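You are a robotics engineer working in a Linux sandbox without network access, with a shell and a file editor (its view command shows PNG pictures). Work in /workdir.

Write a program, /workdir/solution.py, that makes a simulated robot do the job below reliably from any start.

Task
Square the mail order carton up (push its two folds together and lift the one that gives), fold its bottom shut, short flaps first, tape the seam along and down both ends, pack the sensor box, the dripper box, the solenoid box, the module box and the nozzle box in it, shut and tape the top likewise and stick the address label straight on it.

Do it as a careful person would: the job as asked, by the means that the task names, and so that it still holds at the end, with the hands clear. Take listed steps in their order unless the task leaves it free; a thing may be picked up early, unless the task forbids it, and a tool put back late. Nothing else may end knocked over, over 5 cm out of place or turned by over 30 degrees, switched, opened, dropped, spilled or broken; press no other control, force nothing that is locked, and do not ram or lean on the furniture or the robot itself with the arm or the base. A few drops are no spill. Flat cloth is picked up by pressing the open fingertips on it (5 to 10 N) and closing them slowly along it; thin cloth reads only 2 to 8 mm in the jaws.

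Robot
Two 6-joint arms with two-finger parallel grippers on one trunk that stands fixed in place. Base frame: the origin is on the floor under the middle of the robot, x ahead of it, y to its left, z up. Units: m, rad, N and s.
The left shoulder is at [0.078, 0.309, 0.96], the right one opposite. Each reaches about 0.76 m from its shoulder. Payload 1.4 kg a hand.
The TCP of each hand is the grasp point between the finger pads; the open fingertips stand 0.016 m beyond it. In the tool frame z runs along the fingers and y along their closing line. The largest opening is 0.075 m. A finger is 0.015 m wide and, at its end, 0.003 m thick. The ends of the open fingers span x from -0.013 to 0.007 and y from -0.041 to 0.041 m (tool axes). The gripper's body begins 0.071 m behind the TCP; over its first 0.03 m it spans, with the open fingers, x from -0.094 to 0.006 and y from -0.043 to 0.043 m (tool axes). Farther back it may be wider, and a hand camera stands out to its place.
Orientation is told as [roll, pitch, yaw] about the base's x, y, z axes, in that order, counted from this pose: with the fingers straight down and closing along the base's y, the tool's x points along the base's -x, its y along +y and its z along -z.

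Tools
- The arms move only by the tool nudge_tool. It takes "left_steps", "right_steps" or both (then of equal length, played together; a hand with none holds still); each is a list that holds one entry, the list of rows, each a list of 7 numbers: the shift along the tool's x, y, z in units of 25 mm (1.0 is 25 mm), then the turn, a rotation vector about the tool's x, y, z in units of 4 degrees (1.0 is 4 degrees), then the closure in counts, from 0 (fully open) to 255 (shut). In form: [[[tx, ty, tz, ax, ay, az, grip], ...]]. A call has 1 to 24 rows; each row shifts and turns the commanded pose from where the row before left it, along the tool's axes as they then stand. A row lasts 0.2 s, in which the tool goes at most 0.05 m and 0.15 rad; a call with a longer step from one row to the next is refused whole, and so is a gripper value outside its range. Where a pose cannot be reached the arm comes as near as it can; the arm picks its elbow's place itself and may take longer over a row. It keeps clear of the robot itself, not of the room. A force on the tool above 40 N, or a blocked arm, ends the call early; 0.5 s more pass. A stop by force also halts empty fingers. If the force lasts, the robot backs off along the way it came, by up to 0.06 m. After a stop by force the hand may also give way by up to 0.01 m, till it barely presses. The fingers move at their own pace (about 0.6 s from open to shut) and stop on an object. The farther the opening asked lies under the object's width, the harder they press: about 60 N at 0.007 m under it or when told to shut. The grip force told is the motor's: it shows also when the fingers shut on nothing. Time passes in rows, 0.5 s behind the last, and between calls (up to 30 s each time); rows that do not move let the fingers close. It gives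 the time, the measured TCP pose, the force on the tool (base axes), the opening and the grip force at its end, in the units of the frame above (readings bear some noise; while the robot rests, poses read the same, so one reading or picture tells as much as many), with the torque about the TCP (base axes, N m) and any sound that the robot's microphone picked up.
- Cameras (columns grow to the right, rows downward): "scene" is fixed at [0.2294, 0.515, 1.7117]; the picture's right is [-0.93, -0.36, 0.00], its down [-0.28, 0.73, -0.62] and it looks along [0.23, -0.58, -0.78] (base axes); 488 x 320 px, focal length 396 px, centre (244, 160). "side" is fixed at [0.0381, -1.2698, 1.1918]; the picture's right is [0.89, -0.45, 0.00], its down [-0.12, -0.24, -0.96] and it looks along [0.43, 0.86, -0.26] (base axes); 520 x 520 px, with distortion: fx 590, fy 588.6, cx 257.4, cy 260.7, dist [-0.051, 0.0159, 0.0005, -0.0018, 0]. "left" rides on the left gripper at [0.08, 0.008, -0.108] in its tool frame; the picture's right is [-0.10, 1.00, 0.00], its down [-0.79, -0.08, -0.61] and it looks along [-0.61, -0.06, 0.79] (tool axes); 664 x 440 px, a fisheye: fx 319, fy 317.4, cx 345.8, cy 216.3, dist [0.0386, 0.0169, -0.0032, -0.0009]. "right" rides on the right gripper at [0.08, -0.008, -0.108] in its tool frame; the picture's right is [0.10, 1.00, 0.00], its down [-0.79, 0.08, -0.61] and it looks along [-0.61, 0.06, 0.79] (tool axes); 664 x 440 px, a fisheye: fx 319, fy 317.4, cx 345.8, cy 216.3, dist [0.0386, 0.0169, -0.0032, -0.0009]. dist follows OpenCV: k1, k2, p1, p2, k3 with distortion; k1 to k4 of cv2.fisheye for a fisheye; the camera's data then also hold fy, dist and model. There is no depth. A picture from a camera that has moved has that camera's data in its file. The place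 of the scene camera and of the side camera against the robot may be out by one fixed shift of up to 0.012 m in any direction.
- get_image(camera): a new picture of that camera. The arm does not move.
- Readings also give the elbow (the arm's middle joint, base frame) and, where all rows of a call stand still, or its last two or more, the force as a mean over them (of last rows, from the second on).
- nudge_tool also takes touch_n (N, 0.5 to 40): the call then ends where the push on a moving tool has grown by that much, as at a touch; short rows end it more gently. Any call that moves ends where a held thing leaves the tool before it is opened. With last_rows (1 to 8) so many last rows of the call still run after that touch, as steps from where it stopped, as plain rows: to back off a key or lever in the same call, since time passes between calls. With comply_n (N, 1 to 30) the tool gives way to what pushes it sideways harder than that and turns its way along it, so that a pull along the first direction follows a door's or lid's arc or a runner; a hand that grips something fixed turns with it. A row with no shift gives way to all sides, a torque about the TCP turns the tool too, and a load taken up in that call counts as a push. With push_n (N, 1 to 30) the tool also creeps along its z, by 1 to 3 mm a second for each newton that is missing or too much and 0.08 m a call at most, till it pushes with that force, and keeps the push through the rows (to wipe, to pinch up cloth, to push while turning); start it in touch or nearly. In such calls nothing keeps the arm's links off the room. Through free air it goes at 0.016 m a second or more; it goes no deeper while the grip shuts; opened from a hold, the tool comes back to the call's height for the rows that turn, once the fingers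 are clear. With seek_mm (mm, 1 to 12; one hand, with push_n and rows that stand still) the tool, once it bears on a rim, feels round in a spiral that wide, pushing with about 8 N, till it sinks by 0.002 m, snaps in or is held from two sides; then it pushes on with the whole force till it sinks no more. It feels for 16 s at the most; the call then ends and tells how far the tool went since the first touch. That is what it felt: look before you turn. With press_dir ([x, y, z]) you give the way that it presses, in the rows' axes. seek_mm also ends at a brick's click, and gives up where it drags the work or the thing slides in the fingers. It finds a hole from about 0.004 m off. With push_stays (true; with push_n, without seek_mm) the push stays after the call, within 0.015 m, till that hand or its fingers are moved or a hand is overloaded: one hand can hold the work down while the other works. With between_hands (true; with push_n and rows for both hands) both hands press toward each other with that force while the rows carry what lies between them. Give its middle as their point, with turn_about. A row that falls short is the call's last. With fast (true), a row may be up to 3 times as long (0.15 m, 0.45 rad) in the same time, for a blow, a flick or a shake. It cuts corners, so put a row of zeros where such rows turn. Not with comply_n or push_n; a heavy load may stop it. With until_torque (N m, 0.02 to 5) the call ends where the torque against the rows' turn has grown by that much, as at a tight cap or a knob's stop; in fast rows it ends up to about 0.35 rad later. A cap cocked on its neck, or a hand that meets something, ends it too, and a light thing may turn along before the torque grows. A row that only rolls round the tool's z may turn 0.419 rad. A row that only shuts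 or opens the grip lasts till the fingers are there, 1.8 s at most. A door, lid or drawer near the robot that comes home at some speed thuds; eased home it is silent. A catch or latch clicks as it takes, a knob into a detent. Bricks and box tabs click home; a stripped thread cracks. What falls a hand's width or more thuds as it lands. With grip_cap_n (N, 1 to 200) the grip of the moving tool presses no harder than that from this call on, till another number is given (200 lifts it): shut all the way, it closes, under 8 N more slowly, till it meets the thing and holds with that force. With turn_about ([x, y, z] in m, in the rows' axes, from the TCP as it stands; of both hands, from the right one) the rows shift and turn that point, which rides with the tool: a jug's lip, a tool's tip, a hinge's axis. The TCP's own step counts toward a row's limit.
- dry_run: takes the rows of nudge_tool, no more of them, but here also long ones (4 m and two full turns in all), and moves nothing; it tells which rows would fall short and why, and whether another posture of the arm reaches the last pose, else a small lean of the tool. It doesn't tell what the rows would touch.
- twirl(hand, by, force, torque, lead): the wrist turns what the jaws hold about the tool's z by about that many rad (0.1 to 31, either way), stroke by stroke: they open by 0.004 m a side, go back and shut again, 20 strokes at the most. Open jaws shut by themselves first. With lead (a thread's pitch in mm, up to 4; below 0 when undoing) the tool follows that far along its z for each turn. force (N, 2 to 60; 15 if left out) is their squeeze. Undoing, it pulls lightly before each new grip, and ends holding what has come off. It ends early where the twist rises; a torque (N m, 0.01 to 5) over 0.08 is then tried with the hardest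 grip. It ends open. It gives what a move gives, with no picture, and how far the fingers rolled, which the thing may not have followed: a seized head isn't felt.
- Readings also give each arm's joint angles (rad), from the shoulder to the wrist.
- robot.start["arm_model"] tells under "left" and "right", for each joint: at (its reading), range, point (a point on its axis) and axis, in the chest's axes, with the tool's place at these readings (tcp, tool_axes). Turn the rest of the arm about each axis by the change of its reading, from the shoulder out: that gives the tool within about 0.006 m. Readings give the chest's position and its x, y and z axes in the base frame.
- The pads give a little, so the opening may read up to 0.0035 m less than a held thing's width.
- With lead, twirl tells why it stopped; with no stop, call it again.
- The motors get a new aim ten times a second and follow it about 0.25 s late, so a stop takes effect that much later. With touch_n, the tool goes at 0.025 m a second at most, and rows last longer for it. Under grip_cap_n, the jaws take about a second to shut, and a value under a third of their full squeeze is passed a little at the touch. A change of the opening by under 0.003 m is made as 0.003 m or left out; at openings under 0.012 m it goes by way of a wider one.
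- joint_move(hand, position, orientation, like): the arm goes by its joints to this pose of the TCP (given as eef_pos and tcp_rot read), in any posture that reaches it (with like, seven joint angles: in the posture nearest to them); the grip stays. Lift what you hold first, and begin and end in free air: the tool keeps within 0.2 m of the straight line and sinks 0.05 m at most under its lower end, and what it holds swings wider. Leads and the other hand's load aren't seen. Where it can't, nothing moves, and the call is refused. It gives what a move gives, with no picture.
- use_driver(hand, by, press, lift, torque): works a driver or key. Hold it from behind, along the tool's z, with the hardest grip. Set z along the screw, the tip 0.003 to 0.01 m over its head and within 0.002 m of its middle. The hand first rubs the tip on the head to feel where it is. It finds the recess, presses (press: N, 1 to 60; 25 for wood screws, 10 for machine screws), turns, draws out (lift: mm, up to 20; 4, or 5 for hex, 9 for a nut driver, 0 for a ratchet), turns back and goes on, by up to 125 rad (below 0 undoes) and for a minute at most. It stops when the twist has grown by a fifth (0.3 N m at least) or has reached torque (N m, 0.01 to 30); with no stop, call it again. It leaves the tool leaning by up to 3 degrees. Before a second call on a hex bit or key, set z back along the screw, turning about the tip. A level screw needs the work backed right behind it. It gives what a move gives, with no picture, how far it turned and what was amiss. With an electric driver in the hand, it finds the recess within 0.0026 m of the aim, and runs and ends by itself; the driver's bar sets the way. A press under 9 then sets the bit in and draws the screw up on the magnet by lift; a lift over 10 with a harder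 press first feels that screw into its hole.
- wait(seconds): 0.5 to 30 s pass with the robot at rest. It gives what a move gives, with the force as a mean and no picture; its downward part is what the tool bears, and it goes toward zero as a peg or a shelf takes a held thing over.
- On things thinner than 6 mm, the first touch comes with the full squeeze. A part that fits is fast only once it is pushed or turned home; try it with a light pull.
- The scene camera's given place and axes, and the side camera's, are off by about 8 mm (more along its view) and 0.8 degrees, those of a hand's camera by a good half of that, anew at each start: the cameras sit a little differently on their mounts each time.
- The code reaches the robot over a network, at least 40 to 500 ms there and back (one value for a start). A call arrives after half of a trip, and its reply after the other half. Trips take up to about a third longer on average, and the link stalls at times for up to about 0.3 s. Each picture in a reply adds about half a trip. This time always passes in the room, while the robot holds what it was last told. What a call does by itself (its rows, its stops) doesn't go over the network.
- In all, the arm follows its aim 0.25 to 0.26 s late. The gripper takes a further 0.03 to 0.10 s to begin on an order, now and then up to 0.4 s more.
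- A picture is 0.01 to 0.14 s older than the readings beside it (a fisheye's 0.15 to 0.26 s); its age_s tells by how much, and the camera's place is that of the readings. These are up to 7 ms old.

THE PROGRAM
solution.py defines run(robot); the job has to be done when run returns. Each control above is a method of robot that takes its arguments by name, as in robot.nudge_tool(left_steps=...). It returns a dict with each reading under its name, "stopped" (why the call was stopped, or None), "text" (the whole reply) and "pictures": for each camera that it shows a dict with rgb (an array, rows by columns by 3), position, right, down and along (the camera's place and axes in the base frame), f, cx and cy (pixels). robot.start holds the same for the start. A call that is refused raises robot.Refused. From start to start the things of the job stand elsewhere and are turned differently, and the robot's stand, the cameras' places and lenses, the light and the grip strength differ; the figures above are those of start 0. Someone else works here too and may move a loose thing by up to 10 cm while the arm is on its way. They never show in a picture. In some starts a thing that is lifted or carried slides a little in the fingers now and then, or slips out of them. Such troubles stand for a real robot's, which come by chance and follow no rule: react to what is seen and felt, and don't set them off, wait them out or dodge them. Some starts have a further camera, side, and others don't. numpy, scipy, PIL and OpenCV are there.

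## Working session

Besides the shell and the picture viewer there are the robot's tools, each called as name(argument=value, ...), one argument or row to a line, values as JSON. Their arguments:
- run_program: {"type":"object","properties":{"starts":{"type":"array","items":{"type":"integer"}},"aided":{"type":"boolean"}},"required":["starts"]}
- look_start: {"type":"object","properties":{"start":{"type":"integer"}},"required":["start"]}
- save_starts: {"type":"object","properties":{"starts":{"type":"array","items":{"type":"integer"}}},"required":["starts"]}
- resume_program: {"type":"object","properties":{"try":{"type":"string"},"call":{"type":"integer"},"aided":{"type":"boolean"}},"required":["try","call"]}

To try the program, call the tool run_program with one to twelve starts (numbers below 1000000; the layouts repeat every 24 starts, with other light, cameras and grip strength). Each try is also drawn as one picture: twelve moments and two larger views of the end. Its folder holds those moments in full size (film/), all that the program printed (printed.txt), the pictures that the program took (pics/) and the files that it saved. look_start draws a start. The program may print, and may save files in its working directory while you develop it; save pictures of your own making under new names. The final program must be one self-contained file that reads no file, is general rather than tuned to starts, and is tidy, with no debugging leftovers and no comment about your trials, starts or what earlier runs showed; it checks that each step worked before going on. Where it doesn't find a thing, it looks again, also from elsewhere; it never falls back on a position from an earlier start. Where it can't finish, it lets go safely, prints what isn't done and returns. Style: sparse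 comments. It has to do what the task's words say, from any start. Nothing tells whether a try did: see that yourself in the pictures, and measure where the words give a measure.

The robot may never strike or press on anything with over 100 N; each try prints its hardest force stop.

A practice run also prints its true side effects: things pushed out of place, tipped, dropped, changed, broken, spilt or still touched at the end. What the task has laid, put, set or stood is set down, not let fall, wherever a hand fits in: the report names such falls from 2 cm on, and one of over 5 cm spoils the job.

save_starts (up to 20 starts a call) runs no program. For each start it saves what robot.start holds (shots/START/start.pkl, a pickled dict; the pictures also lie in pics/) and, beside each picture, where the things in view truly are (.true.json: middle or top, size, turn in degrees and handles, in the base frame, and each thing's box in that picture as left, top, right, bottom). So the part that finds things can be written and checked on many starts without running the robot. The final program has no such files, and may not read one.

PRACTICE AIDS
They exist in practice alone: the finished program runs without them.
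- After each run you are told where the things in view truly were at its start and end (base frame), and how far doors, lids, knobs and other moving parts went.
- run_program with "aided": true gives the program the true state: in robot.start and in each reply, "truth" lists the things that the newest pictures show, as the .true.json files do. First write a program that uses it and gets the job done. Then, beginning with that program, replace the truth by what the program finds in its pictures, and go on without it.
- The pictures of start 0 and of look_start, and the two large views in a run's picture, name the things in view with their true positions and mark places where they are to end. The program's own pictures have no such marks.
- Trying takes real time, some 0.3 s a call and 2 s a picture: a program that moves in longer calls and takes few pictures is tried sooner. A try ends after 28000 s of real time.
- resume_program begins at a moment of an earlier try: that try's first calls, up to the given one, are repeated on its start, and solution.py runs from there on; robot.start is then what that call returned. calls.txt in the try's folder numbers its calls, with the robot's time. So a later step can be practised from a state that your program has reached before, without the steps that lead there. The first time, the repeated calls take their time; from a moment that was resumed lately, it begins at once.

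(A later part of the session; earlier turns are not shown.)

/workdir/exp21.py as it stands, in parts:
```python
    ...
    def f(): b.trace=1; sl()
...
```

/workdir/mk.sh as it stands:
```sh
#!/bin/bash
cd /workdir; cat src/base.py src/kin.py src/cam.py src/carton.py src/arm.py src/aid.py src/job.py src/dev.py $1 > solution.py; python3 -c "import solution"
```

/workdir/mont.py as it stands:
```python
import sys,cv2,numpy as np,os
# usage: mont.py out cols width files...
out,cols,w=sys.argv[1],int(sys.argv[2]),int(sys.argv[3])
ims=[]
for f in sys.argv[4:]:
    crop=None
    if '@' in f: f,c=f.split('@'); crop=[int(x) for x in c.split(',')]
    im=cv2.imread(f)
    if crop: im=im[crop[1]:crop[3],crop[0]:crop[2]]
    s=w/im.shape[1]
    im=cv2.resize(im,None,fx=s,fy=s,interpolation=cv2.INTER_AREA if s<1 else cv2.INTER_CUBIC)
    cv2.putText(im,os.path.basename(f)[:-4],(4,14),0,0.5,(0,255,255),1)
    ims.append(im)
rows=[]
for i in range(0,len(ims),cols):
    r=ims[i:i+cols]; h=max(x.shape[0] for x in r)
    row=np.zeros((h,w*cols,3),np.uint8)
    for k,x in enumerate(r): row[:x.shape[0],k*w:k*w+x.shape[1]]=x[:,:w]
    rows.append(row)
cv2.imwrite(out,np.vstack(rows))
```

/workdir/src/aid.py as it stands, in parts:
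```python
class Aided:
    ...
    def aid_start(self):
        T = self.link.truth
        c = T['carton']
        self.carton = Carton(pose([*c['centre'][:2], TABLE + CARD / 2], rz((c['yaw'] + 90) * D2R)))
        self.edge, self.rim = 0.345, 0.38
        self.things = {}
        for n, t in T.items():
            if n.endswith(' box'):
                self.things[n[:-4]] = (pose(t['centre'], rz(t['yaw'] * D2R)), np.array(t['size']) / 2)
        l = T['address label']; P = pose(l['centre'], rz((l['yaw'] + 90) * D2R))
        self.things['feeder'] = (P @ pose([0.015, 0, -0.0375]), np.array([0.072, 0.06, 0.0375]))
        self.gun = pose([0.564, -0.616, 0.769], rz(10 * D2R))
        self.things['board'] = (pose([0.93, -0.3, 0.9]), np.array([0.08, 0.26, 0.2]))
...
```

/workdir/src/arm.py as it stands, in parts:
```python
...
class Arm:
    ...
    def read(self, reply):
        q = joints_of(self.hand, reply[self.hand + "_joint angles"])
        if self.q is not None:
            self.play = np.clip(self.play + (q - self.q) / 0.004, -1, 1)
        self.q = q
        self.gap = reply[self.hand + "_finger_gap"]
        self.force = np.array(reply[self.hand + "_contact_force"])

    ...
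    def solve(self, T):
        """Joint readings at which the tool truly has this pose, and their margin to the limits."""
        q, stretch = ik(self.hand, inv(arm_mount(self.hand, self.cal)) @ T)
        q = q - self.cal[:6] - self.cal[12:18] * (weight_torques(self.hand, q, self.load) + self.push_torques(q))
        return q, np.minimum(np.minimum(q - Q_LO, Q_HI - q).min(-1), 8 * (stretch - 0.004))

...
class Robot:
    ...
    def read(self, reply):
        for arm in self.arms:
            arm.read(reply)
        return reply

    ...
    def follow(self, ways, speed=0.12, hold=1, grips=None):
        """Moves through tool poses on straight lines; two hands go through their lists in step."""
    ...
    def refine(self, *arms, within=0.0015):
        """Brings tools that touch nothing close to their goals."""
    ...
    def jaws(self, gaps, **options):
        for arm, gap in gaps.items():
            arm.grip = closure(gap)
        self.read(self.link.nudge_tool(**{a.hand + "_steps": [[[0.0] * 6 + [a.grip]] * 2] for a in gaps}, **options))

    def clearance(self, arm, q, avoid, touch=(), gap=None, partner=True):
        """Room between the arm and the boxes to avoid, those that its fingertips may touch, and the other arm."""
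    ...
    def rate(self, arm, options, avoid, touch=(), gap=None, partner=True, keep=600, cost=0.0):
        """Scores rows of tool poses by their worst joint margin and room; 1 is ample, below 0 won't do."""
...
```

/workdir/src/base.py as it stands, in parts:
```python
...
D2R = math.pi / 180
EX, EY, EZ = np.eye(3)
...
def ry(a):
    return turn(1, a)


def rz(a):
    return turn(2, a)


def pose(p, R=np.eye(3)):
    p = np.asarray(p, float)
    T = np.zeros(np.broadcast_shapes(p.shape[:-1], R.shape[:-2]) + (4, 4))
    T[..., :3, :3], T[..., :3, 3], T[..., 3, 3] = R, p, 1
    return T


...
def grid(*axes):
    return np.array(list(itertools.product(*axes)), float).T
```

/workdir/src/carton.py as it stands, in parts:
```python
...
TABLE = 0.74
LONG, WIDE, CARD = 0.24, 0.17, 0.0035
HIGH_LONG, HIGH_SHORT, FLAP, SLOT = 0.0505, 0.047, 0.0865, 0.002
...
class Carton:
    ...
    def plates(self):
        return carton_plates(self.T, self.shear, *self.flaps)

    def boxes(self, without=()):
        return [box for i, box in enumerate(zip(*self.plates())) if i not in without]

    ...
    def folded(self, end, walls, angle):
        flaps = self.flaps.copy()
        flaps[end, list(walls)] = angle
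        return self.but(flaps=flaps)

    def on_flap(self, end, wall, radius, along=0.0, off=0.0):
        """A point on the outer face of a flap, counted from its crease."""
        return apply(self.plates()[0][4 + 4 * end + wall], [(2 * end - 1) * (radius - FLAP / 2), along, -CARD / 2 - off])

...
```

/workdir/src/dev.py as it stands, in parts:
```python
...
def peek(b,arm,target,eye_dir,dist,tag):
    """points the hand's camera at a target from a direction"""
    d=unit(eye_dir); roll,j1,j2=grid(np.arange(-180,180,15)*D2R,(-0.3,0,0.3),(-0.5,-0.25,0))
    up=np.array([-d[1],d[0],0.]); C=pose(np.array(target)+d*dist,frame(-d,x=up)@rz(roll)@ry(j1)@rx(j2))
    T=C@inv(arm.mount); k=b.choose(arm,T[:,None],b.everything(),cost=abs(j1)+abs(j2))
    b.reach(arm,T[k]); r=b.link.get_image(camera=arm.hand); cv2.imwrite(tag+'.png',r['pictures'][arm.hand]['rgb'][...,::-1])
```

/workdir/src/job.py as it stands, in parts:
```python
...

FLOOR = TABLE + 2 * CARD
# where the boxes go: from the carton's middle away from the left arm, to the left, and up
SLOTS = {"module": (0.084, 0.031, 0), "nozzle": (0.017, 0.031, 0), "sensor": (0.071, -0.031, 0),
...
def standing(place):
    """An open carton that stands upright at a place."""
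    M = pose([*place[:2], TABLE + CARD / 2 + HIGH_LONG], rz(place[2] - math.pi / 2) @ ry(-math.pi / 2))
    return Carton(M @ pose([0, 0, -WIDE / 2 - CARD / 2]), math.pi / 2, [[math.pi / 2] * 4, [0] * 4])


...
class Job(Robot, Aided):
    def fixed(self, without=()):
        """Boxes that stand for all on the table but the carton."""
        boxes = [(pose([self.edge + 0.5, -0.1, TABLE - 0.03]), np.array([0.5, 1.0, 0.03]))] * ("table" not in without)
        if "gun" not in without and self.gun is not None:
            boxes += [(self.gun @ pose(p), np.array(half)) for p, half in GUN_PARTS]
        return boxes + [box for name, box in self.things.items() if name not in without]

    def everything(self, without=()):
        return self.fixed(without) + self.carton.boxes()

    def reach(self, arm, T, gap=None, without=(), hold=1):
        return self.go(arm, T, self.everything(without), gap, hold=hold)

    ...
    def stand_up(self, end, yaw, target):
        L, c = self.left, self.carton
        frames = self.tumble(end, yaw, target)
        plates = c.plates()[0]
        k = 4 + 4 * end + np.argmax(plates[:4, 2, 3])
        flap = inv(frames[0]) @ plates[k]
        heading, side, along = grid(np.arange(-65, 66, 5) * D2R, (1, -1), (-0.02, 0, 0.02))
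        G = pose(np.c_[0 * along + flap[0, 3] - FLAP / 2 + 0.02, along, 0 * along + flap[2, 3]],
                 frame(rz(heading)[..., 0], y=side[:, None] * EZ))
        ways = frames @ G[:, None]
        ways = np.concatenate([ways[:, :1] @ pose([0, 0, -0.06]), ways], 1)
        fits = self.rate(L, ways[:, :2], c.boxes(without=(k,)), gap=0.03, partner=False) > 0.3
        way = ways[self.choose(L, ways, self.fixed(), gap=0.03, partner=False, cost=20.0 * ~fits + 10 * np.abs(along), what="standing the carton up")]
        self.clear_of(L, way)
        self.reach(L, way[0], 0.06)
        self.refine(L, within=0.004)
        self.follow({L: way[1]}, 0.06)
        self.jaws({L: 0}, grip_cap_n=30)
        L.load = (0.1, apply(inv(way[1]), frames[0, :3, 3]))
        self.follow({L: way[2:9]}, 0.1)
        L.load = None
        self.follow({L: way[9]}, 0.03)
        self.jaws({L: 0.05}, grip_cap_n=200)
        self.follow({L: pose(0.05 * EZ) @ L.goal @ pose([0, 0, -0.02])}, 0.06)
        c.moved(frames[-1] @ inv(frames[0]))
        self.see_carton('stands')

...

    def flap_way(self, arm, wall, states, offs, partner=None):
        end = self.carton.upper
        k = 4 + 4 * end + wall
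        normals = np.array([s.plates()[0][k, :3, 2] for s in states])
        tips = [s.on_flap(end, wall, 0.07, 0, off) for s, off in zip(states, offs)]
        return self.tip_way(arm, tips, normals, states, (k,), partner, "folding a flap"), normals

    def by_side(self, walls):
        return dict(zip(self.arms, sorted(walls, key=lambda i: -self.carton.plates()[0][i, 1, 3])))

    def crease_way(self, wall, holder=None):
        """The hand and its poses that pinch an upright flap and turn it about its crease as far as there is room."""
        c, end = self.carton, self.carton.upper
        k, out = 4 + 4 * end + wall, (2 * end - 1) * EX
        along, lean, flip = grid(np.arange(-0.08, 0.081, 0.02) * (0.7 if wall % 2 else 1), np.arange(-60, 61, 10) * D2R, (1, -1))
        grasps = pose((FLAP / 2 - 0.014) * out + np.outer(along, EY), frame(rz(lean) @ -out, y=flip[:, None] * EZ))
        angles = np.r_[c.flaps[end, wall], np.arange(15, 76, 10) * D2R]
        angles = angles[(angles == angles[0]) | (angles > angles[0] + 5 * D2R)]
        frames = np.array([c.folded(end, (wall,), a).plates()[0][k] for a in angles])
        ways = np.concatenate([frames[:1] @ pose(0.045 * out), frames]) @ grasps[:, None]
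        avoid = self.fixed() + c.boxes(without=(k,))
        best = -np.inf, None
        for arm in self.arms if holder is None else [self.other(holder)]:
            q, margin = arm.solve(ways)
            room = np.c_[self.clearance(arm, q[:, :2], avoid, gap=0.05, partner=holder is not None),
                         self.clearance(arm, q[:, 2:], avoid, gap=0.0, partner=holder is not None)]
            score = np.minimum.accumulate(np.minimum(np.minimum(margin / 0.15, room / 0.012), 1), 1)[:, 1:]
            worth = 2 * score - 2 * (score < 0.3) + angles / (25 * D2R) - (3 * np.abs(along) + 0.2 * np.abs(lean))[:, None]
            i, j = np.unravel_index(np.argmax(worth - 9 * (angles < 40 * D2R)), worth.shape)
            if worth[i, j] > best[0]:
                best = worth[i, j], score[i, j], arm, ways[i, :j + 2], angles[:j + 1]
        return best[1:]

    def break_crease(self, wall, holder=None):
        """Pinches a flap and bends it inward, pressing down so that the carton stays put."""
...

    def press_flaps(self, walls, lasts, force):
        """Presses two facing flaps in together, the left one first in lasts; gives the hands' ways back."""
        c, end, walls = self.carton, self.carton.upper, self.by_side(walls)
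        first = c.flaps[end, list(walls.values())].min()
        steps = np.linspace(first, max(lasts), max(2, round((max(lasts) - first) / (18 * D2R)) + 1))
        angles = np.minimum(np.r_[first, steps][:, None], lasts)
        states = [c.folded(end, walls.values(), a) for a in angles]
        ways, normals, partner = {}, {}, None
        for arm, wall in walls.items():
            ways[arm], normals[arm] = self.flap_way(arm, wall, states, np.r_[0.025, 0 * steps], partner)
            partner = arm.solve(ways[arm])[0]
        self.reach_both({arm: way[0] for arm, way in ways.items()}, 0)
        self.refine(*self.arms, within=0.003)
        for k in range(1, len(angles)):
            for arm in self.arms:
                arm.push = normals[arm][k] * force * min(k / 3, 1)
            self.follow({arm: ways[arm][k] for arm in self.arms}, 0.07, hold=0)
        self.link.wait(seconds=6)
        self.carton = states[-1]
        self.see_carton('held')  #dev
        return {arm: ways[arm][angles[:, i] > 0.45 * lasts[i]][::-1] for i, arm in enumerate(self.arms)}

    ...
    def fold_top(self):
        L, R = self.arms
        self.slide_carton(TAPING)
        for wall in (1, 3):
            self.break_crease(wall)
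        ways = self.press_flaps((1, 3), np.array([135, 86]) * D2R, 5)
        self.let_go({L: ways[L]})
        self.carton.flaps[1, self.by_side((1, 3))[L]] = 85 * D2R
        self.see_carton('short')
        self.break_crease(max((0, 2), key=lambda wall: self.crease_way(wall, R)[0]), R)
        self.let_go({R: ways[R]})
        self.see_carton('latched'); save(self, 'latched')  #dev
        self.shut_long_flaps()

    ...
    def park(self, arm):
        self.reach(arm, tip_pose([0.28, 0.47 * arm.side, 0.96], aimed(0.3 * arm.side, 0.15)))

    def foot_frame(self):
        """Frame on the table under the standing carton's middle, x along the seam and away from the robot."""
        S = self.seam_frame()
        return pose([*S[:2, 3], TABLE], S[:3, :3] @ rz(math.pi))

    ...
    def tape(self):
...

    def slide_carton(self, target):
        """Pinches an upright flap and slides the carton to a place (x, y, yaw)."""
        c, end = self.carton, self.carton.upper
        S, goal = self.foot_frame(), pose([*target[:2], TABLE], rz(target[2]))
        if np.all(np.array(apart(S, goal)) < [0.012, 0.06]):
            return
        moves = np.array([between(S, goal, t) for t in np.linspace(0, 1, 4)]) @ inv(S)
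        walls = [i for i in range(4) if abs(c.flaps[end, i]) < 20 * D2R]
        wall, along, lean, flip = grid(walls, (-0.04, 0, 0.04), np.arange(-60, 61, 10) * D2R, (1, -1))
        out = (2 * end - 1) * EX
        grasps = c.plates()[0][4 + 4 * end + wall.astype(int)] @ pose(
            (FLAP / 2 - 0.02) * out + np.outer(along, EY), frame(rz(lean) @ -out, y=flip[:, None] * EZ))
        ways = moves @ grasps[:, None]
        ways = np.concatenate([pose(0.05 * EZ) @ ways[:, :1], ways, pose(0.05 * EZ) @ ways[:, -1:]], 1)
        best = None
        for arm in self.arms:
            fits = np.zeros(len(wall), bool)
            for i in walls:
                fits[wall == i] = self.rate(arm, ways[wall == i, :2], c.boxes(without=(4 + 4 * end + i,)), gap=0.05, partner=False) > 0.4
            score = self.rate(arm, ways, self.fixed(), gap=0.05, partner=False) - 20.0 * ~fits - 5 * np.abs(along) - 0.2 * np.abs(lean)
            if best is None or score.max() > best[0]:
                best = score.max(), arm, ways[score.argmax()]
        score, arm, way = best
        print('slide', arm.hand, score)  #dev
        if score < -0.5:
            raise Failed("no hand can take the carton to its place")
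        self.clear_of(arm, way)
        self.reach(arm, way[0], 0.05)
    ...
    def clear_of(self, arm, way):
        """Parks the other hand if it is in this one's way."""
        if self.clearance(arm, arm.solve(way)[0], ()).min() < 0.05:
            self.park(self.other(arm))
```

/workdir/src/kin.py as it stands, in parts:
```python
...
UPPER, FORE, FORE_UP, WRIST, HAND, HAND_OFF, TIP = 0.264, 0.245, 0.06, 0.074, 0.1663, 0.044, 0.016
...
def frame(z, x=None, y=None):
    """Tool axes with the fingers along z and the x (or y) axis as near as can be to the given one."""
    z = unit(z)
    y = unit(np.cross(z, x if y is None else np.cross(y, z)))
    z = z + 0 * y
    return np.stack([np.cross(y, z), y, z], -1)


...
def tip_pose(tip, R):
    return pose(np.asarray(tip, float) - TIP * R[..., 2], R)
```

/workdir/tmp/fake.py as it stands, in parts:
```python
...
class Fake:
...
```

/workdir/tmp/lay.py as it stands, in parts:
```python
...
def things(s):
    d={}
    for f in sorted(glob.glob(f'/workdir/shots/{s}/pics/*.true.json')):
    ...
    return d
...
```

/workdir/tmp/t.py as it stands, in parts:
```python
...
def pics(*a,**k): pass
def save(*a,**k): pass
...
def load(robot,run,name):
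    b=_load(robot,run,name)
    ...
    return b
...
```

```bash
cd /workdir && cat tmp/top.py; cat > tmp/top2.py <<'E'
exec(open('/workdir/tmp/fake.py').read())
b=load(Fake(0),54,'solenoid'); L,R=b.arms
def table(arm,wall,partner):
    c,end=b.carton,1
    k, out = 4 + 4 * end + wall, (2 * end - 1) * EX
    along, lean, flip = grid(np.arange(-0.1, 0.101, 0.02), np.arange(-80, 81, 10) * D2R, (1, -1))
    grasps = pose((FLAP / 2 - 0.014) * out + np.outer(along, EY), frame(rz(lean) @ -out, y=flip[:, None] * EZ))
    angles = np.r_[0, np.arange(15, 86, 10) * D2R]
    frames = np.array([c.folded(end, (wall,), a).plates()[0][k] for a in angles])
    ways = np.concatenate([frames[:1] @ pose(0.045 * out), frames]) @ grasps[:, None]
    avoid = b.fixed() + c.boxes(without=(k,))
    q, margin = arm.solve(ways)
    room = np.c_[b.clearance(arm, q[:, :2], avoid+[c.boxes()[k]], gap=0.05, partner=partner), b.clearance(arm, q[:, 2:], avoid, gap=0.0, partner=partner)]
    score = np.minimum.accumulate(np.minimum(np.minimum(margin / 0.15, room / 0.012), 1), 1)[:, 1:]
    i=score.argmax(0)
    print(arm.hand,wall,' '.join('%d:%.1f(%d,%d)'%(round(a/D2R),score[j,n],round(along[j]*100),round(lean[j]/D2R)) for n,(a,j) in enumerate(zip(angles,i)) if a>0.7))
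for place in ((0.46,-0.14,-35*D2R),(0.46,-0.14,-60*D2R),(0.46,-0.1,-15*D2R),(0.5,-0.14,-35*D2R),(0.46,-0.2,-35*D2R)):
    b.carton=standing(place).folded(1,(1,3),math.pi/2); print(place)
    for arm in b.arms:
        for w in (0,2): table(arm,w,False)
print(b.carton.plates()[0][:4,:3,3])
E
python3 tmp/top2.py
```

```text
exec(open('/workdir/tmp/fake.py').read())
os.chdir('/workdir/tmp'); import io,contextlib
Job.see_carton=lambda *a,**k:None
for x,y,a in [(0.45,-0.09,-45),(0.46,-0.14,-45),(0.46,-0.14,-35),(0.46,-0.14,-55),(0.44,-0.12,-50),(0.48,-0.14,-45)]:
    f=Fake(); b=load(f,50,'flipped'); L,R=b.arms
    for arm in b.arms: f.q[arm.hand]=arm.q_cmd.copy(); f.gap[arm.hand]=arm.gap
    b.things={k:v for k,v in b.things.items() if 'box' not in k}; b.carton=standing((x,y,a*D2R))
    out=io.StringIO()
    with contextlib.redirect_stdout(out):
        try:
            b.fold_top(); b.link.last={'text':'snap'}; b.tape()
        except Failed as e: print('FAIL',e)
    print(x,y,a,' | '.join(l for l in out.getvalue().split('\n') if l and 'roll' not in l))
(0.46, -0.14, -0.6108652381980153)
left 0 45:1.0(-10,-80) 55:1.0(-10,-70) 65:0.6(-10,-70) 75:-0.2(-10,-70) 85:-0.9(-10,-60)
left 2 45:1.0(0,40) 55:1.0(10,70) 65:-0.2(6,80) 75:-0.5(6,80) 85:-1.3(6,80)
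right 0 45:1.0(-6,-70) 55:0.7(-6,-70) 65:-0.2(-6,-80) 75:-0.7(-6,-80) 85:-1.4(-6,-80)
right 2 45:1.0(0,20) 55:1.0(4,30) 65:0.5(8,80) 75:0.2(10,80) 85:-0.7(10,80)
(0.46, -0.14, -1.0471975511965976)
left 0 45:1.0(-10,-80) 55:1.0(-10,-80) 65:1.0(-8,-80) 75:0.3(-8,-80) 85:-0.4(-10,-70)
left 2 45:1.0(2,50) 55:1.0(8,80) 65:0.6(10,70) 75:-0.1(10,70) 85:-0.9(10,60)
right 0 45:-1.5(10,-50) 55:-2.4(10,-60) 65:-2.9(4,-80) 75:-3.3(8,-80) 85:-3.5(10,-80)
right 2 45:-0.5(-10,40) 55:-0.5(-10,40) 65:-1.5(0,40) 75:-1.6(0,40) 85:-1.6(0,40)
(0.46, -0.1, -0.2617993877991494)
left 0 45:1.0(-10,-40) 55:0.5(-10,-70) 65:-0.2(-6,-80) 75:-0.5(-8,-70) 85:-1.3(-6,-80)
left 2 45:1.0(2,50) 55:1.0(10,70) 65:-0.3(10,70) 75:-0.7(10,60) 85:-1.3(6,80)
right 0 45:1.0(-8,-80) 55:0.8(-8,-80) 65:0.6(-10,-70) 75:0.1(-10,-70) 85:-0.9(-8,-70)
right 2 45:1.0(0,40) 55:1.0(10,30) 65:0.2(10,20) 75:-0.5(6,20) 85:-1.7(-4,50)
(0.5, -0.14, -0.6108652381980153)
left 0 45:1.0(-10,-80) 55:1.0(-10,-80) 65:0.8(-8,-80) 75:0.1(-10,-70) 85:-0.6(-10,-70)
left 2 45:1.0(2,40) 55:1.0(8,80) 65:1.0(8,80) 75:0.3(10,80) 85:-0.4(10,80)
right 0 45:1.0(-10,-70) 55:0.9(-6,-70) 65:0.6(-8,-80) 75:-0.4(-8,-80) 85:-1.3(-6,-80)
right 2 45:1.0(2,60) 55:1.0(4,40) 65:1.0(8,70) 75:0.4(10,60) 85:-0.6(10,80)
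(0.46, -0.2, -0.6108652381980153)
left 0 45:1.0(-10,-80) 55:1.0(-10,-80) 65:1.0(-10,-80) 75:0.3(-8,-80) 85:-0.3(-10,-70)
left 2 45:1.0(2,50) 55:1.0(10,70) 65:-0.2(6,80) 75:-0.5(6,80) 85:-1.2(8,80)
right 0 45:1.0(-10,-70) 55:1.0(-8,-60) 65:0.4(-6,-70) 75:0.1(-8,-80) 85:-1.1(-8,-70)
right 2 45:1.0(-2,30) 55:1.0(4,30) 65:0.6(8,80) 75:-0.2(8,80) 85:-0.7(10,80)
[[ 0.41  -0.271  0.792]
 [ 0.36  -0.13   0.792]
 [ 0.51  -0.129  0.792]
 [ 0.56  -0.27   0.792]]
```

```bash
cd /workdir && python3 - <<'E'
s=open('src/job.py').read()
s=s.replace('''        along, lean, flip = grid(np.arange(-0.08, 0.081, 0.02) * (0.7 if wall % 2 else 1), np.arange(-60, 61, 10) * D2R, (1, -1))
''','''        along, lean, flip = grid(np.arange(-0.09, 0.091, 0.018) * (0.65 if wall % 2 else 1), np.arange(-70, 71, 10) * D2R, (1, -1))
''')
s=s.replace('''            room = np.c_[self.clearance(arm, q[:, :2], avoid, gap=0.05, partner=holder is not None),''','''            room = np.c_[self.clearance(arm, q[:, :2], self.everything(), gap=0.05, partner=holder is not None),''')
s=s.replace("angles / (25 * D2R) - (3","angles / ((25 if wall % 2 else 12) * D2R) - (3")
s=s.replace('''    def flap_way(self, arm, wall, states, offs, partner=None):''','''    def flap_way(self, arm, wall, states, offs, partner, along):''')
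s=s.replace("s.on_flap(end, wall, 0.07, 0, off)","s.on_flap(end, wall, 0.07, along, off)")
s=s.replace("def press_flaps(self, walls, lasts, force):","def press_flaps(self, walls, lasts, force, aside=0.0):")
s=s.replace('''            ways[arm], normals[arm] = self.flap_way(arm, wall, states, np.r_[0.025, 0 * steps], partner)
''','''            along = -aside * (arm is self.right) * np.sign(c.plates()[0][wall, 0, 1])
            ways[arm], normals[arm] = self.flap_way(arm, wall, states, np.r_[0.025, 0 * steps], partner, along)
''')
s=s.replace("np.array([135, 86]) * D2R, 5)","np.array([135, 86]) * D2R, 5, 0.02)")
s=s.replace("self.break_crease(max((0, 2), key=lambda wall: self.crease_way(wall, R)[0]), R)","self.break_crease(self.by_side((0, 2))[L], R)")
s=s.replace('''        fits = self.rate(L, ways[:, :2], c.boxes(without=(k,)), gap=0.03, partner=False) > 0.3''','''        fits = self.rate(L, ways[:, :2], c.boxes(), gap=0.04, partner=False) > 0.3''')
s=s.replace('''            fits = np.zeros(len(wall), bool)
            for i in walls:
                fits[wall == i] = self.rate(arm, ways[wall == i, :2], c.boxes(without=(4 + 4 * end + i,)), gap=0.05, partner=False) > 0.4
''','''            fits = self.rate(arm, ways[:, :2], c.boxes(), gap=0.05, partner=False) > 0.4
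''')
open('src/job.py','w').write(s)
E
cat > exp21.py <<'E'
def run(robot):
    b=load(robot,54,'solenoid'); L,R=b.arms
    b.fold_top(); save(b,'top'); assert b.carton.flaps[1].min()>40*D2R
    b.tape(); save(b,'taped')
E
./mk.sh exp21.py; sed -i 's/^for x,y,a in .*/for x,y,a in [(0.425,-0.06,-45)]:/; s/load(f,50,.flipped.)/load(f,54,"solenoid")/; s/^Job.see_carton/save=lambda *a:0; Job.see_carton/' tmp/top.py; python3 tmp/top.py
```

```text
0.425 -0.06 -45 slide right 1.0 | crease 1 right 1.0 45.0 | crease 3 right 1.0 45.0 | crease 2 left 0.74 55.0 | crease 0 right 0.66 55.0 |    reach right -0.05 [-0.873  1.205 -0.767 -0.511 -0.054  2.108] |    reach right -0.05 [-0.872  1.169 -0.856 -0.388 -0.061  2.109] | hold 1.0 0.032 [-0.914  0.721 -0.136 -1.319 -0.176 -0.166] | FAIL the tape gun has slipped off the top
```

resume_program(
  try="054_start0",
  call=438,
  aided=true,
)

```text
start 0: the program ran to its end; ended at 1187 s after 183 calls; force stops 0; side effects: none; picture: runs/056_start0/film.png
truly, at the start (base frame, m): mail order carton middle [0.53, -0.195, 0.742], turned -90.0 degrees; sensor box middle [0.725, -0.097, 0.76], turned -152.0 degrees; mail order carton inside top [0.485, -0.195, 0.828], turned -90.0 degrees; dripper box middle [0.408, 0.034, 0.757], turned 169.0 degrees; solenoid box middle [0.668, 0.163, 0.76], turned 23.0 degrees; module box middle [0.424, 0.176, 0.756], turned -95.0 degrees; nozzle box middle [0.62, -0.018, 0.755], turned 13.0 degrees; address label middle [0.705, 0.045, 0.815], turned -90.0 degrees; mail order carton front bottom flap middle [0.436, -0.195, 0.742], turned to 0.0 degrees (shut 90.0, open 0.0); mail order carton left bottom flap middle [0.44, -0.16, 0.749], turned to 0.0 degrees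 (shut 90.0, open 0.0); mail order carton back bottom flap middle [0.436, -0.365, 0.752], turned to 0.0 degrees (shut 90.0, open 0.0); mail order carton left wall middle [0.53, -0.16, 0.749], turned to 2.0 degrees (shut 90.0, open 0.0); mail order carton right bottom flap middle [0.44, -0.4, 0.745], turned to -0.0 degrees (shut 90.0, open 0.0); mail order carton back wall middle [0.53, -0.365, 0.752], turned to 178.0 degrees (shut 90.0, open 0.0); mail order carton right wall middle [0.53, -0.4, 0.745], turned to 2.0 degrees (shut 90.0, open 0.0); mail order carton left top flap middle [0.62, -0.16, 0.749], turned to 0.0 degrees (shut 90.0, open 0.0)
truly, at the end (base frame, m): mail order carton middle [0.517, -0.071, 0.792], turned -36.0 degrees; sensor box middle [0.506, -0.205, 0.767], turned 141.0 degrees; mail order carton inside top [0.467, -0.142, 0.748], turned -36.0 degrees; dripper box middle [0.51, -0.211, 0.805], turned 143.0 degrees; solenoid box middle [0.553, -0.163, 0.799], turned 141.0 degrees; module box middle [0.555, -0.169, 0.763], turned -39.0 degrees; address label middle [0.705, 0.045, 0.815], turned -90.0 degrees; red tape gun middle [0.513, -0.653, 0.769], turned 13.0 degrees
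truly, parts that move: mail order carton front bottom flap turns from 90 (shut) to 0 (open) degrees: 0 at the start, 0 to 90.1 on the way, 90 at the end; mail order carton left bottom flap turns from 90 (shut) to 0 (open) degrees: 0 at the start, 0 to 89.8 on the way, 89.8 at the end; mail order carton back bottom flap turns from 90 (shut) to 0 (open) degrees: 0 at the start, 0 to 90.2 on the way, 90 at the end; mail order carton left wall turns from 90 (shut) to 0 (open) degrees: 2 at the start, 2 to 91.8 on the way, 90.6 at the end; mail order carton right bottom flap turns from 90 (shut) to 0 (open) degrees: -0 at the start, -0 to 89.9 on the way, 89.7 at the end; mail order carton back wall turns from 90 (shut) to 0 (open) degrees: 178 at the start, 88.2 to 178 on the way, 89.4 at the end; mail order carton right wall turns from 90 (shut) to 0 (open) degrees: 2 at the start, 2 to 91.8 on the way, 90.6 at the end; mail order carton left top flap turns from 90 (shut) to 0 (open) degrees: 0 at the start, 0 to 149 on the way, 90.1 at the end
] Y [-0.81  0.59 -0.  ] shear 88 flaps [90 90 90 90] [ 1 22  0  1]
crease 3 right 1.0 45.0
[471 898s] bent3 mid [ 0.465 -0.138  0.792] X [0. 0. 1.] Y [-0.8   0.59  0.  ] shear 88 flaps [90 90 90 90] [ 1 22  0 45]
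[476 904s] broken3 mid [ 0.466 -0.138  0.792] X [0. 0. 1.] Y [-0.8  0.6  0. ] shear 88 flaps [90 90 90 90] [ 1 22  0 21]
[492 934s] held mid [ 0.463 -0.135  0.792] X [-0.  0.  1.] Y [-0.8  0.6 -0. ] shear 88 flaps [90 90 90 90] [  1  90   0 149]
[495 937s] short mid [ 0.463 -0.135  0.792] X [0. 0. 1.] Y [-0.8  0.6 -0. ] shear 88 flaps [90 90 90 90] [ 0 90  0 89]
crease 0 left 1.0 55.0
[503 956s] bent0 mid [ 0.463 -0.135  0.792] X [0. 0. 1.] Y [-0.8  0.6  0. ] shear 88 flaps [90 90 90 90] [55 90  0 89]
[508 962s] broken0 mid [ 0.463 -0.135  0.792] X [-0. -0.  1.] Y [-0.8  0.6  0. ] shear 88 flaps [90 90 90 90] [30 90  0 89]
[511 965s] latched mid [ 0.463 -0.135  0.792] X [-0. -0.  1.] Y [-0.8  0.6  0. ] shear 88 flaps [90 90 90 90] [28 81  0 89]
checkpoint latched call 511
crease 2 left 0.99 45.0
[519 981s] bent2 mid [ 0.467 -0.137  0.792] X [ 0. -0.  1.] Y [-0.8  0.6  0. ] shear 92 flaps [90 90 90 90] [ 7 85 45 89]
[524 987s] broken2 mid [ 0.467 -0.138  0.792] X [-0. -0.  1.] Y [-0.8  0.6  0. ] shear 92 flaps [90 90 90 90] [ 8 85 23 89]
crease 0 right 0.98 65.0
[536 1017s] bent0 mid [ 0.465 -0.141  0.792] X [-0.  0.  1.] Y [-0.8   0.59 -0.  ] shear 91 flaps [90 90 90 90] [65 89 23 89]
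[541 1023s] broken0 mid [ 0.467 -0.139  0.792] X [-0. -0.  1.] Y [-0.8  0.6 -0. ] shear 91 flaps [90 90 90 90] [36 87 23 89]
[556 1053s] held mid [ 0.465 -0.141  0.792] X [0. 0. 1.] Y [-0.81  0.58  0.  ] shear 91 flaps [90 90 90 90] [90 90 90 90]
[559 1055s] long mid [ 0.465 -0.141  0.792] X [-0. -0.  1.] Y [-0.81  0.58  0.  ] shear 91 flaps [90 90 90 90] [51 88 53 89]
checkpoint top call 559
   reach right -0.05 [-0.873  1.205 -0.767 -0.511 -0.054  2.108]
   reach right -0.05 [-0.872  1.169 -0.856 -0.388 -0.061  2.109]
few parts seen
hold 1.0 0.027 [-0.904  0.735 -0.16  -1.313 -0.163 -0.15 ]
   [582] heard: rip
   [584] heard: rip
   [586] heard: rip
   [589] heard: rip
   [592] heard: rip, rip
   [593] heard: rip
   [594] heard: rip, rip
hold 1.0 0.049 [-0.551  0.994 -0.452 -1.386  0.644 -0.181]
   [600] heard: rip
   [602] heard: rip
   [604] heard: rip, snap, rip
   [605] heard: snap, rip, snap
   reach right -0.05 [-0.872  1.173 -0.833 -0.416 -0.061  2.109]
   reach right -0.05 [-0.874  1.185 -0.784 -0.475 -0.054  2.107]
few parts seen
checkpoint taped call 621
```

```bash
cd /workdir && R=runs/056_start0; sed -n '594,612p' $R/calls.txt | tr '\n' ';'; python3 mont.py tmp/m.png 2 640 $R/taped_scene.png@170,80,370,280 $R/taped_side.png@120,180,340,400
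```

```text
594 1132.4 s nudge_tool;595 1137.3 s nudge_tool;596 1138.3 s nudge_tool;597 1139.5 s nudge_tool;598 1141.1 s nudge_tool;599 1143.1 s nudge_tool;600 1145.0 s nudge_tool;601 1147.0 s nudge_tool;602 1148.2 s nudge_tool;603 1149.4 s nudge_tool;604 1150.6 s nudge_tool;605 1152.7 s nudge_tool;606 1154.5 s nudge_tool;607 1156.5 s nudge_tool;608 1158.8 s nudge_tool;609 1161.4 s nudge_tool;610 1166.4 s nudge_tool;611 1172.0 s nudge_tool;612 1176.5 s nudge_tool;
```

View /workdir/tmp/m.png

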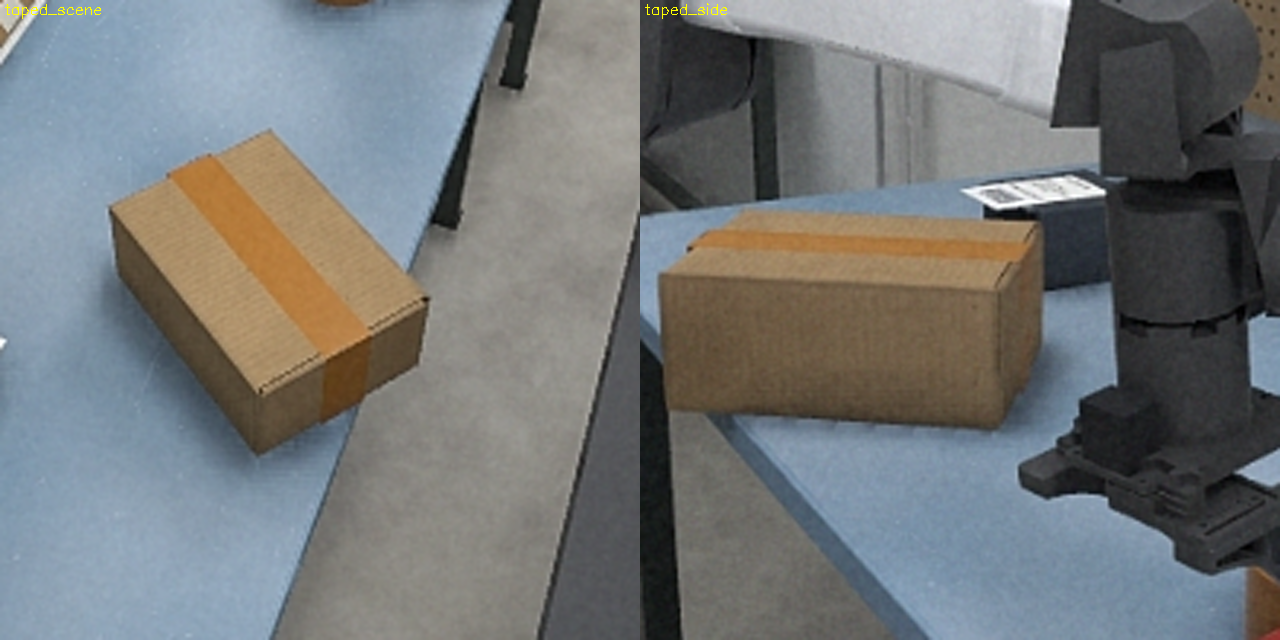

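```bash
cd /workdir
cat > exp21.py <<'E'
def run(robot):
    b=load(robot,56,'taped'); L,R=b.arms
    print(b.link.truth['address label'], b.link.truth.get('label feeder'))
    peek(b,L,[0.68,0.045,0.8],[-0.25,1,0.25],0.2,'lab1')
    peek(b,L,[0.68,0.045,0.8],[-1,0.5,0.5],0.2,'lab2')
    peek(b,R,[0.85,-0.3,0.85],[-1,0,0.6],0.33,'lab3')
E
./mk.sh exp21.py
```

```text
(no output)
```

resume_program(
  try="056_start0",
  call=621,
  aided=true,
)

```text
start 0: the program ran to its end; ended at 1203 s after 7 calls; force stops 0; side effects: none; picture: runs/057_start0/film.png
truly, at the start (base frame, m): mail order carton middle [0.53, -0.195, 0.742], turned -90.0 degrees; sensor box middle [0.725, -0.097, 0.76], turned -152.0 degrees; mail order carton inside top [0.485, -0.195, 0.828], turned -90.0 degrees; dripper box middle [0.408, 0.034, 0.757], turned 169.0 degrees; solenoid box middle [0.668, 0.163, 0.76], turned 23.0 degrees; module box middle [0.424, 0.176, 0.756], turned -95.0 degrees; nozzle box middle [0.62, -0.018, 0.755], turned 13.0 degrees; address label middle [0.705, 0.045, 0.815], turned -90.0 degrees; mail order carton front bottom flap middle [0.436, -0.195, 0.742], turned to 0.0 degrees (shut 90.0, open 0.0); mail order carton left bottom flap middle [0.44, -0.16, 0.749], turned to 0.0 degrees (shut 90.0, open 0.0); mail order carton back bottom flap middle [0.436, -0.365, 0.752], turned to 0.0 degrees (shut 90.0, open 0.0); mail order carton left wall middle [0.53, -0.16, 0.749], turned to 2.0 degrees (shut 90.0, open 0.0); mail order carton right bottom flap middle [0.44, -0.4, 0.745], turned to -0.0 degrees (shut 90.0, open 0.0); mail order carton back wall middle [0.53, -0.365, 0.752], turned to 178.0 degrees (shut 90.0, open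 0.0); mail order carton right wall middle [0.53, -0.4, 0.745], turned to 2.0 degrees (shut 90.0, open 0.0); mail order carton left top flap middle [0.62, -0.16, 0.749], turned to 0.0 degrees (shut 90.0, open 0.0)
truly, at the end (base frame, m): mail order carton middle [0.517, -0.071, 0.792], turned -36.0 degrees; mail order carton inside top [0.467, -0.142, 0.748], turned -36.0 degrees; address label middle [0.705, 0.045, 0.815], turned -90.0 degrees; label feeder middle [0.731, 0.045, 0.777], turned -90.0 degrees; mail order carton right wall middle [0.565, -0.213, 0.792], turned to 90.6 degrees (shut 90.0, open 0.0); mail order carton right top flap middle [0.53, -0.187, 0.839], turned to 90.0 degrees (shut 90.0, open 0.0); mail order carton front top flap middle [0.492, -0.106, 0.843], turned to 90.3 degrees (shut 90.0, open 0.0); mail order carton front bottom flap middle [0.492, -0.106, 0.742], turned to 90.0 degrees (shut 90.0, open 0.0); mail order carton left top flap middle [0.402, -0.096, 0.839], turned to 90.1 degrees (shut 90.0, open 0.0); leaflet middle [0.954, -0.32, 0.873], turned -90.0 degrees; mail order carton back top flap middle [0.439, -0.176, 0.843], turned to 90.2 degrees (shut 90.0, open 0.0); mail order carton left wall middle [0.367, -0.07, 0.792], turned to 90.6 degrees (shut 90.0, open 0.0); mail order carton back wall middle [0.414, -0.211, 0.792], turned to 89.4 degrees (shut 90.0, open 0.0); mail order carton back bottom flap middle [0.439, -0.176, 0.742], turned to 90.0 degrees (shut 90.0, open 0.0); red tape gun middle [0.513, -0.653, 0.769], turned 13.0 degrees
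truly, parts that move: mail order carton front bottom flap turns from 90 (shut) to 0 (open) degrees: 0 at the start, 0 to 90.1 on the way, 90 at the end; mail order carton left bottom flap turns from 90 (shut) to 0 (open) degrees: 0 at the start, 0 to 0 on the way, 0 at the end; mail order carton back bottom flap turns from 90 (shut) to 0 (open) degrees: 0 at the start, 0 to 90.2 on the way, 90 at the end; mail order carton left wall turns from 90 (shut) to 0 (open) degrees: 2 at the start, 2 to 91.8 on the way, 90.6 at the end; mail order carton right bottom flap turns from 90 (shut) to 0 (open) degrees: -0 at the start, -0 to 89.9 on the way, 89.7 at the end; mail order carton back wall turns from 90 (shut) to 0 (open) degrees: 178 at the start, 88.2 to 178 on the way, 89.4 at the end; mail order carton right wall turns from 90 (shut) to 0 (open) degrees: 2 at the start, 2 to 91.8 on the way, 90.6 at the end; mail order carton left top flap turns from 90 (shut) to 0 (open) degrees: 0 at the start, 0 to 149 on the way, 90.1 at the end
{'name': 'address label', 'centre': [0.705, 0.045, 0.815], 'size': [0.076, 0.114, 0.0], 'yaw': -90.0, 'tilt': 0, 'foot_top_z': [0.814, 0.816]} {'name': 'label feeder', 'centre': [0.731, 0.045, 0.777], 'size': [0.12, 0.118, 0.075], 'yaw': -90.0, 'tilt': 0, 'foot_top_z': [0.74, 0.815]}
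```

```bash
cd /workdir && R=runs/057_start0; python3 mont.py tmp/m.png 2 664 $R/lab1.png $R/lab2.png $R/lab3.png $R/lab3.png@230,120,460,300
```

```text
(no output)
```

View /workdir/tmp/m.png

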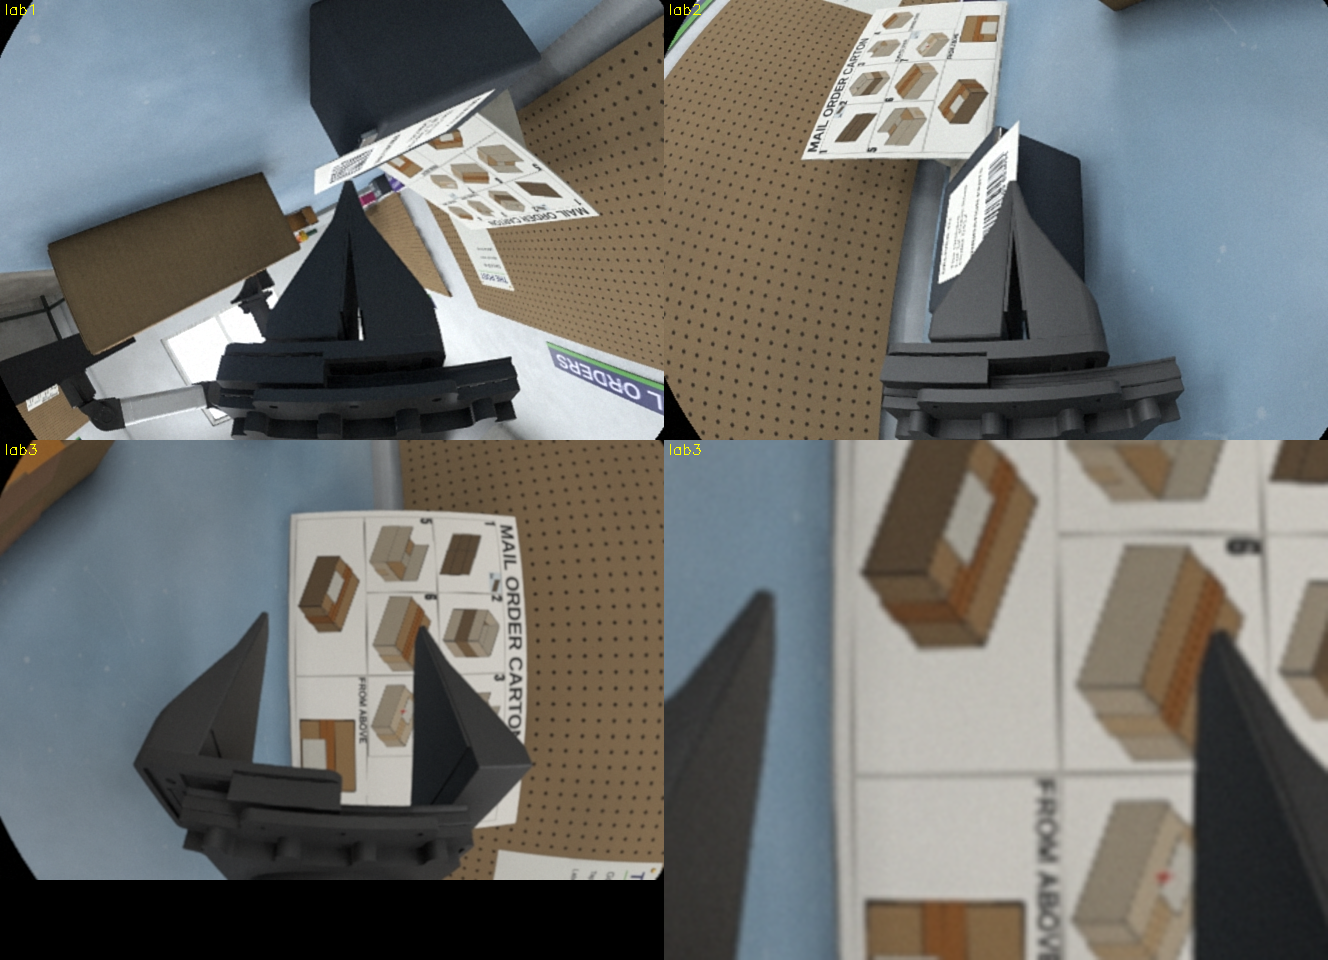

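```bash
cd /workdir && python3 -c "
from PIL import Image
a=Image.open('runs/057_start0/film.png').crop((0,600,640,1000)); b=Image.open('runs/053_start0/pkmodule_side.png').crop((330,230,520,400)).resize((570,510),Image.LANCZOS)
m=Image.new('RGB',(1210,510)); m.paste(a,(0,0)); m.paste(b,(640,0)); m.save('tmp/m.png')"; grep -l goal shots/0/pics/*.json start0/pics/*.json
```

```text
(no output)
```

View /workdir/tmp/m.png

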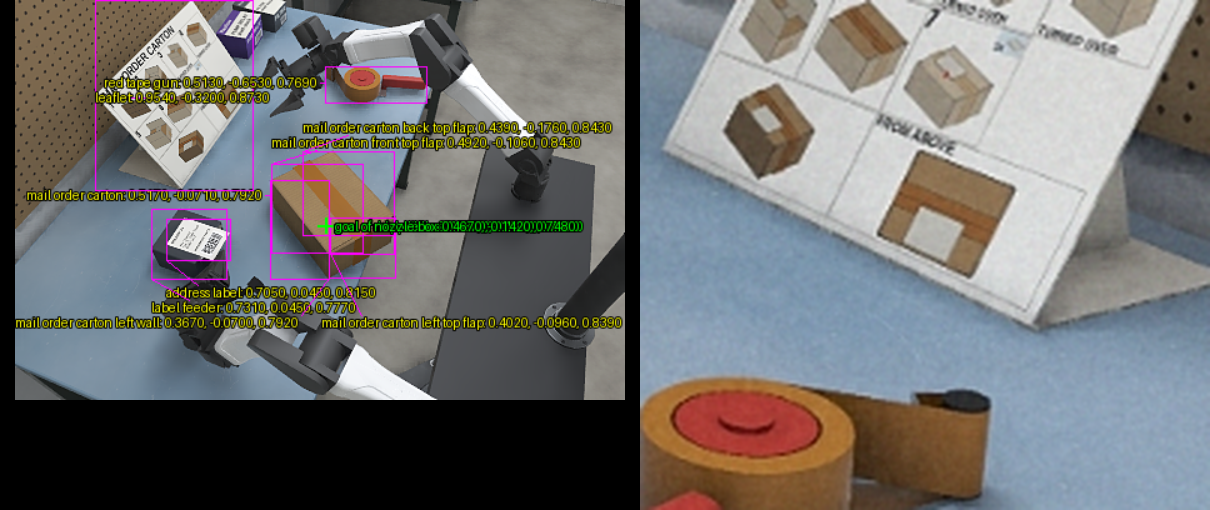

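```bash
cd /workdir && python3 - <<'E'
s=open('src/aid.py').read()
s=s.replace("""        self.things['feeder'] = (P @ pose([0.015, 0, -0.0375]), np.array([0.072, 0.06, 0.0375]))
""","""        self.label = P; self.things['feeder'] = (P @ pose([0.015, 0, -0.0375]), np.array([0.072, 0.06, 0.0375]))
""")
open('src/aid.py','w').write(s)
s=open('src/job.py').read()
s=s.replace('''    def slide_carton(self, target):''','''    def label_spots(self):
        """Where the label's middle may go: on either half of the top, its far end away from the left arm."""
        return self.foot_frame() @ pose([[0, side * 0.041, 2 * HIGH_LONG + 2 * CARD] for side in (1, -1)])

    def take_label(self):
        L, P = self.left, self.label
        heading, pitch, flip = grid(np.arange(-30, 31, 10) * D2R, np.arange(0, 31, 5) * D2R, (1, -1))
        A = ry(pitch) @ frame(rz(heading)[..., 0], y=flip[:, None] * EZ)
        G = tip_pose([0.016 - LABEL[0], 0, 0], A)
        T = P @ G
        pick = np.stack([pose(-0.04 * P[:3, 0]) @ T, T, pose(0.07 * EZ - 0.02 * P[:3, 0]) @ T], 1)
        feeder = (P @ pose([0.026, 0, -0.0375]), np.array([0.059, 0.06, 0.0375]))
        score = self.rate(L, pick, self.everything(("feeder",)), [feeder], 0.03, False)
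        lay = self.label_spots()[0] @ pose([0.016 - LABEL[0], 0, 0.02]) @ pose(np.zeros(3), ry(35 * D2R - pitch) @ A) @ pose(-TIP * EZ)
        score2 = self.rate(L, lay[:, None], self.fixed(), self.carton.boxes(), 0.01, False)
        k = np.argmax(np.minimum(score, score2) - np.abs(heading) - pitch)
        print('label', score[k], score2[k], heading[k] / D2R, pitch[k] / D2R, flip[k])  #dev
        self.clear_of(L, pick[k])
        self.reach(L, pick[k, 0], 0.03)
        self.refine(L, within=0.002)
        self.follow({L: pick[k, 1]}, 0.05)
        self.refine(L, within=0.002)
        pics(self, 'l0', ('left', 'side'))  #dev
        self.jaws({L: 0}, grip_cap_n=20)
        pics(self, 'l1', ('left', 'side'))  #dev
        self.follow({L: pick[k, 2]}, 0.04)
        pics(self, 'l2', ('left', 'side', 'scene'))  #dev
        return lay[k]

    def slide_carton(self, target):''')
s=s.replace("FLOOR = TABLE + 2 * CARD\n","LABEL = np.array([0.057, 0.038])\nFLOOR = TABLE + 2 * CARD\n")
open('src/job.py','w').write(s)
E
cat > exp21.py <<'E'
def run(robot):
    b=load(robot,56,'taped'); L,R=b.arms; b.label=pose([0.705,0.045,0.815])
    b.park(R)
    b.lay=b.take_label(); print(b.link.truth['address label'], L.gap); save(b,'label')
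    b.reach(L,pose(0.07*EZ)@b.lay); b.refine(L)
    pics(b,'l3',('left','side','scene')); print(b.link.truth['address label'], L.tip); save(b,'hover')
E
./mk.sh exp21.py
```

```text
(no output)
```

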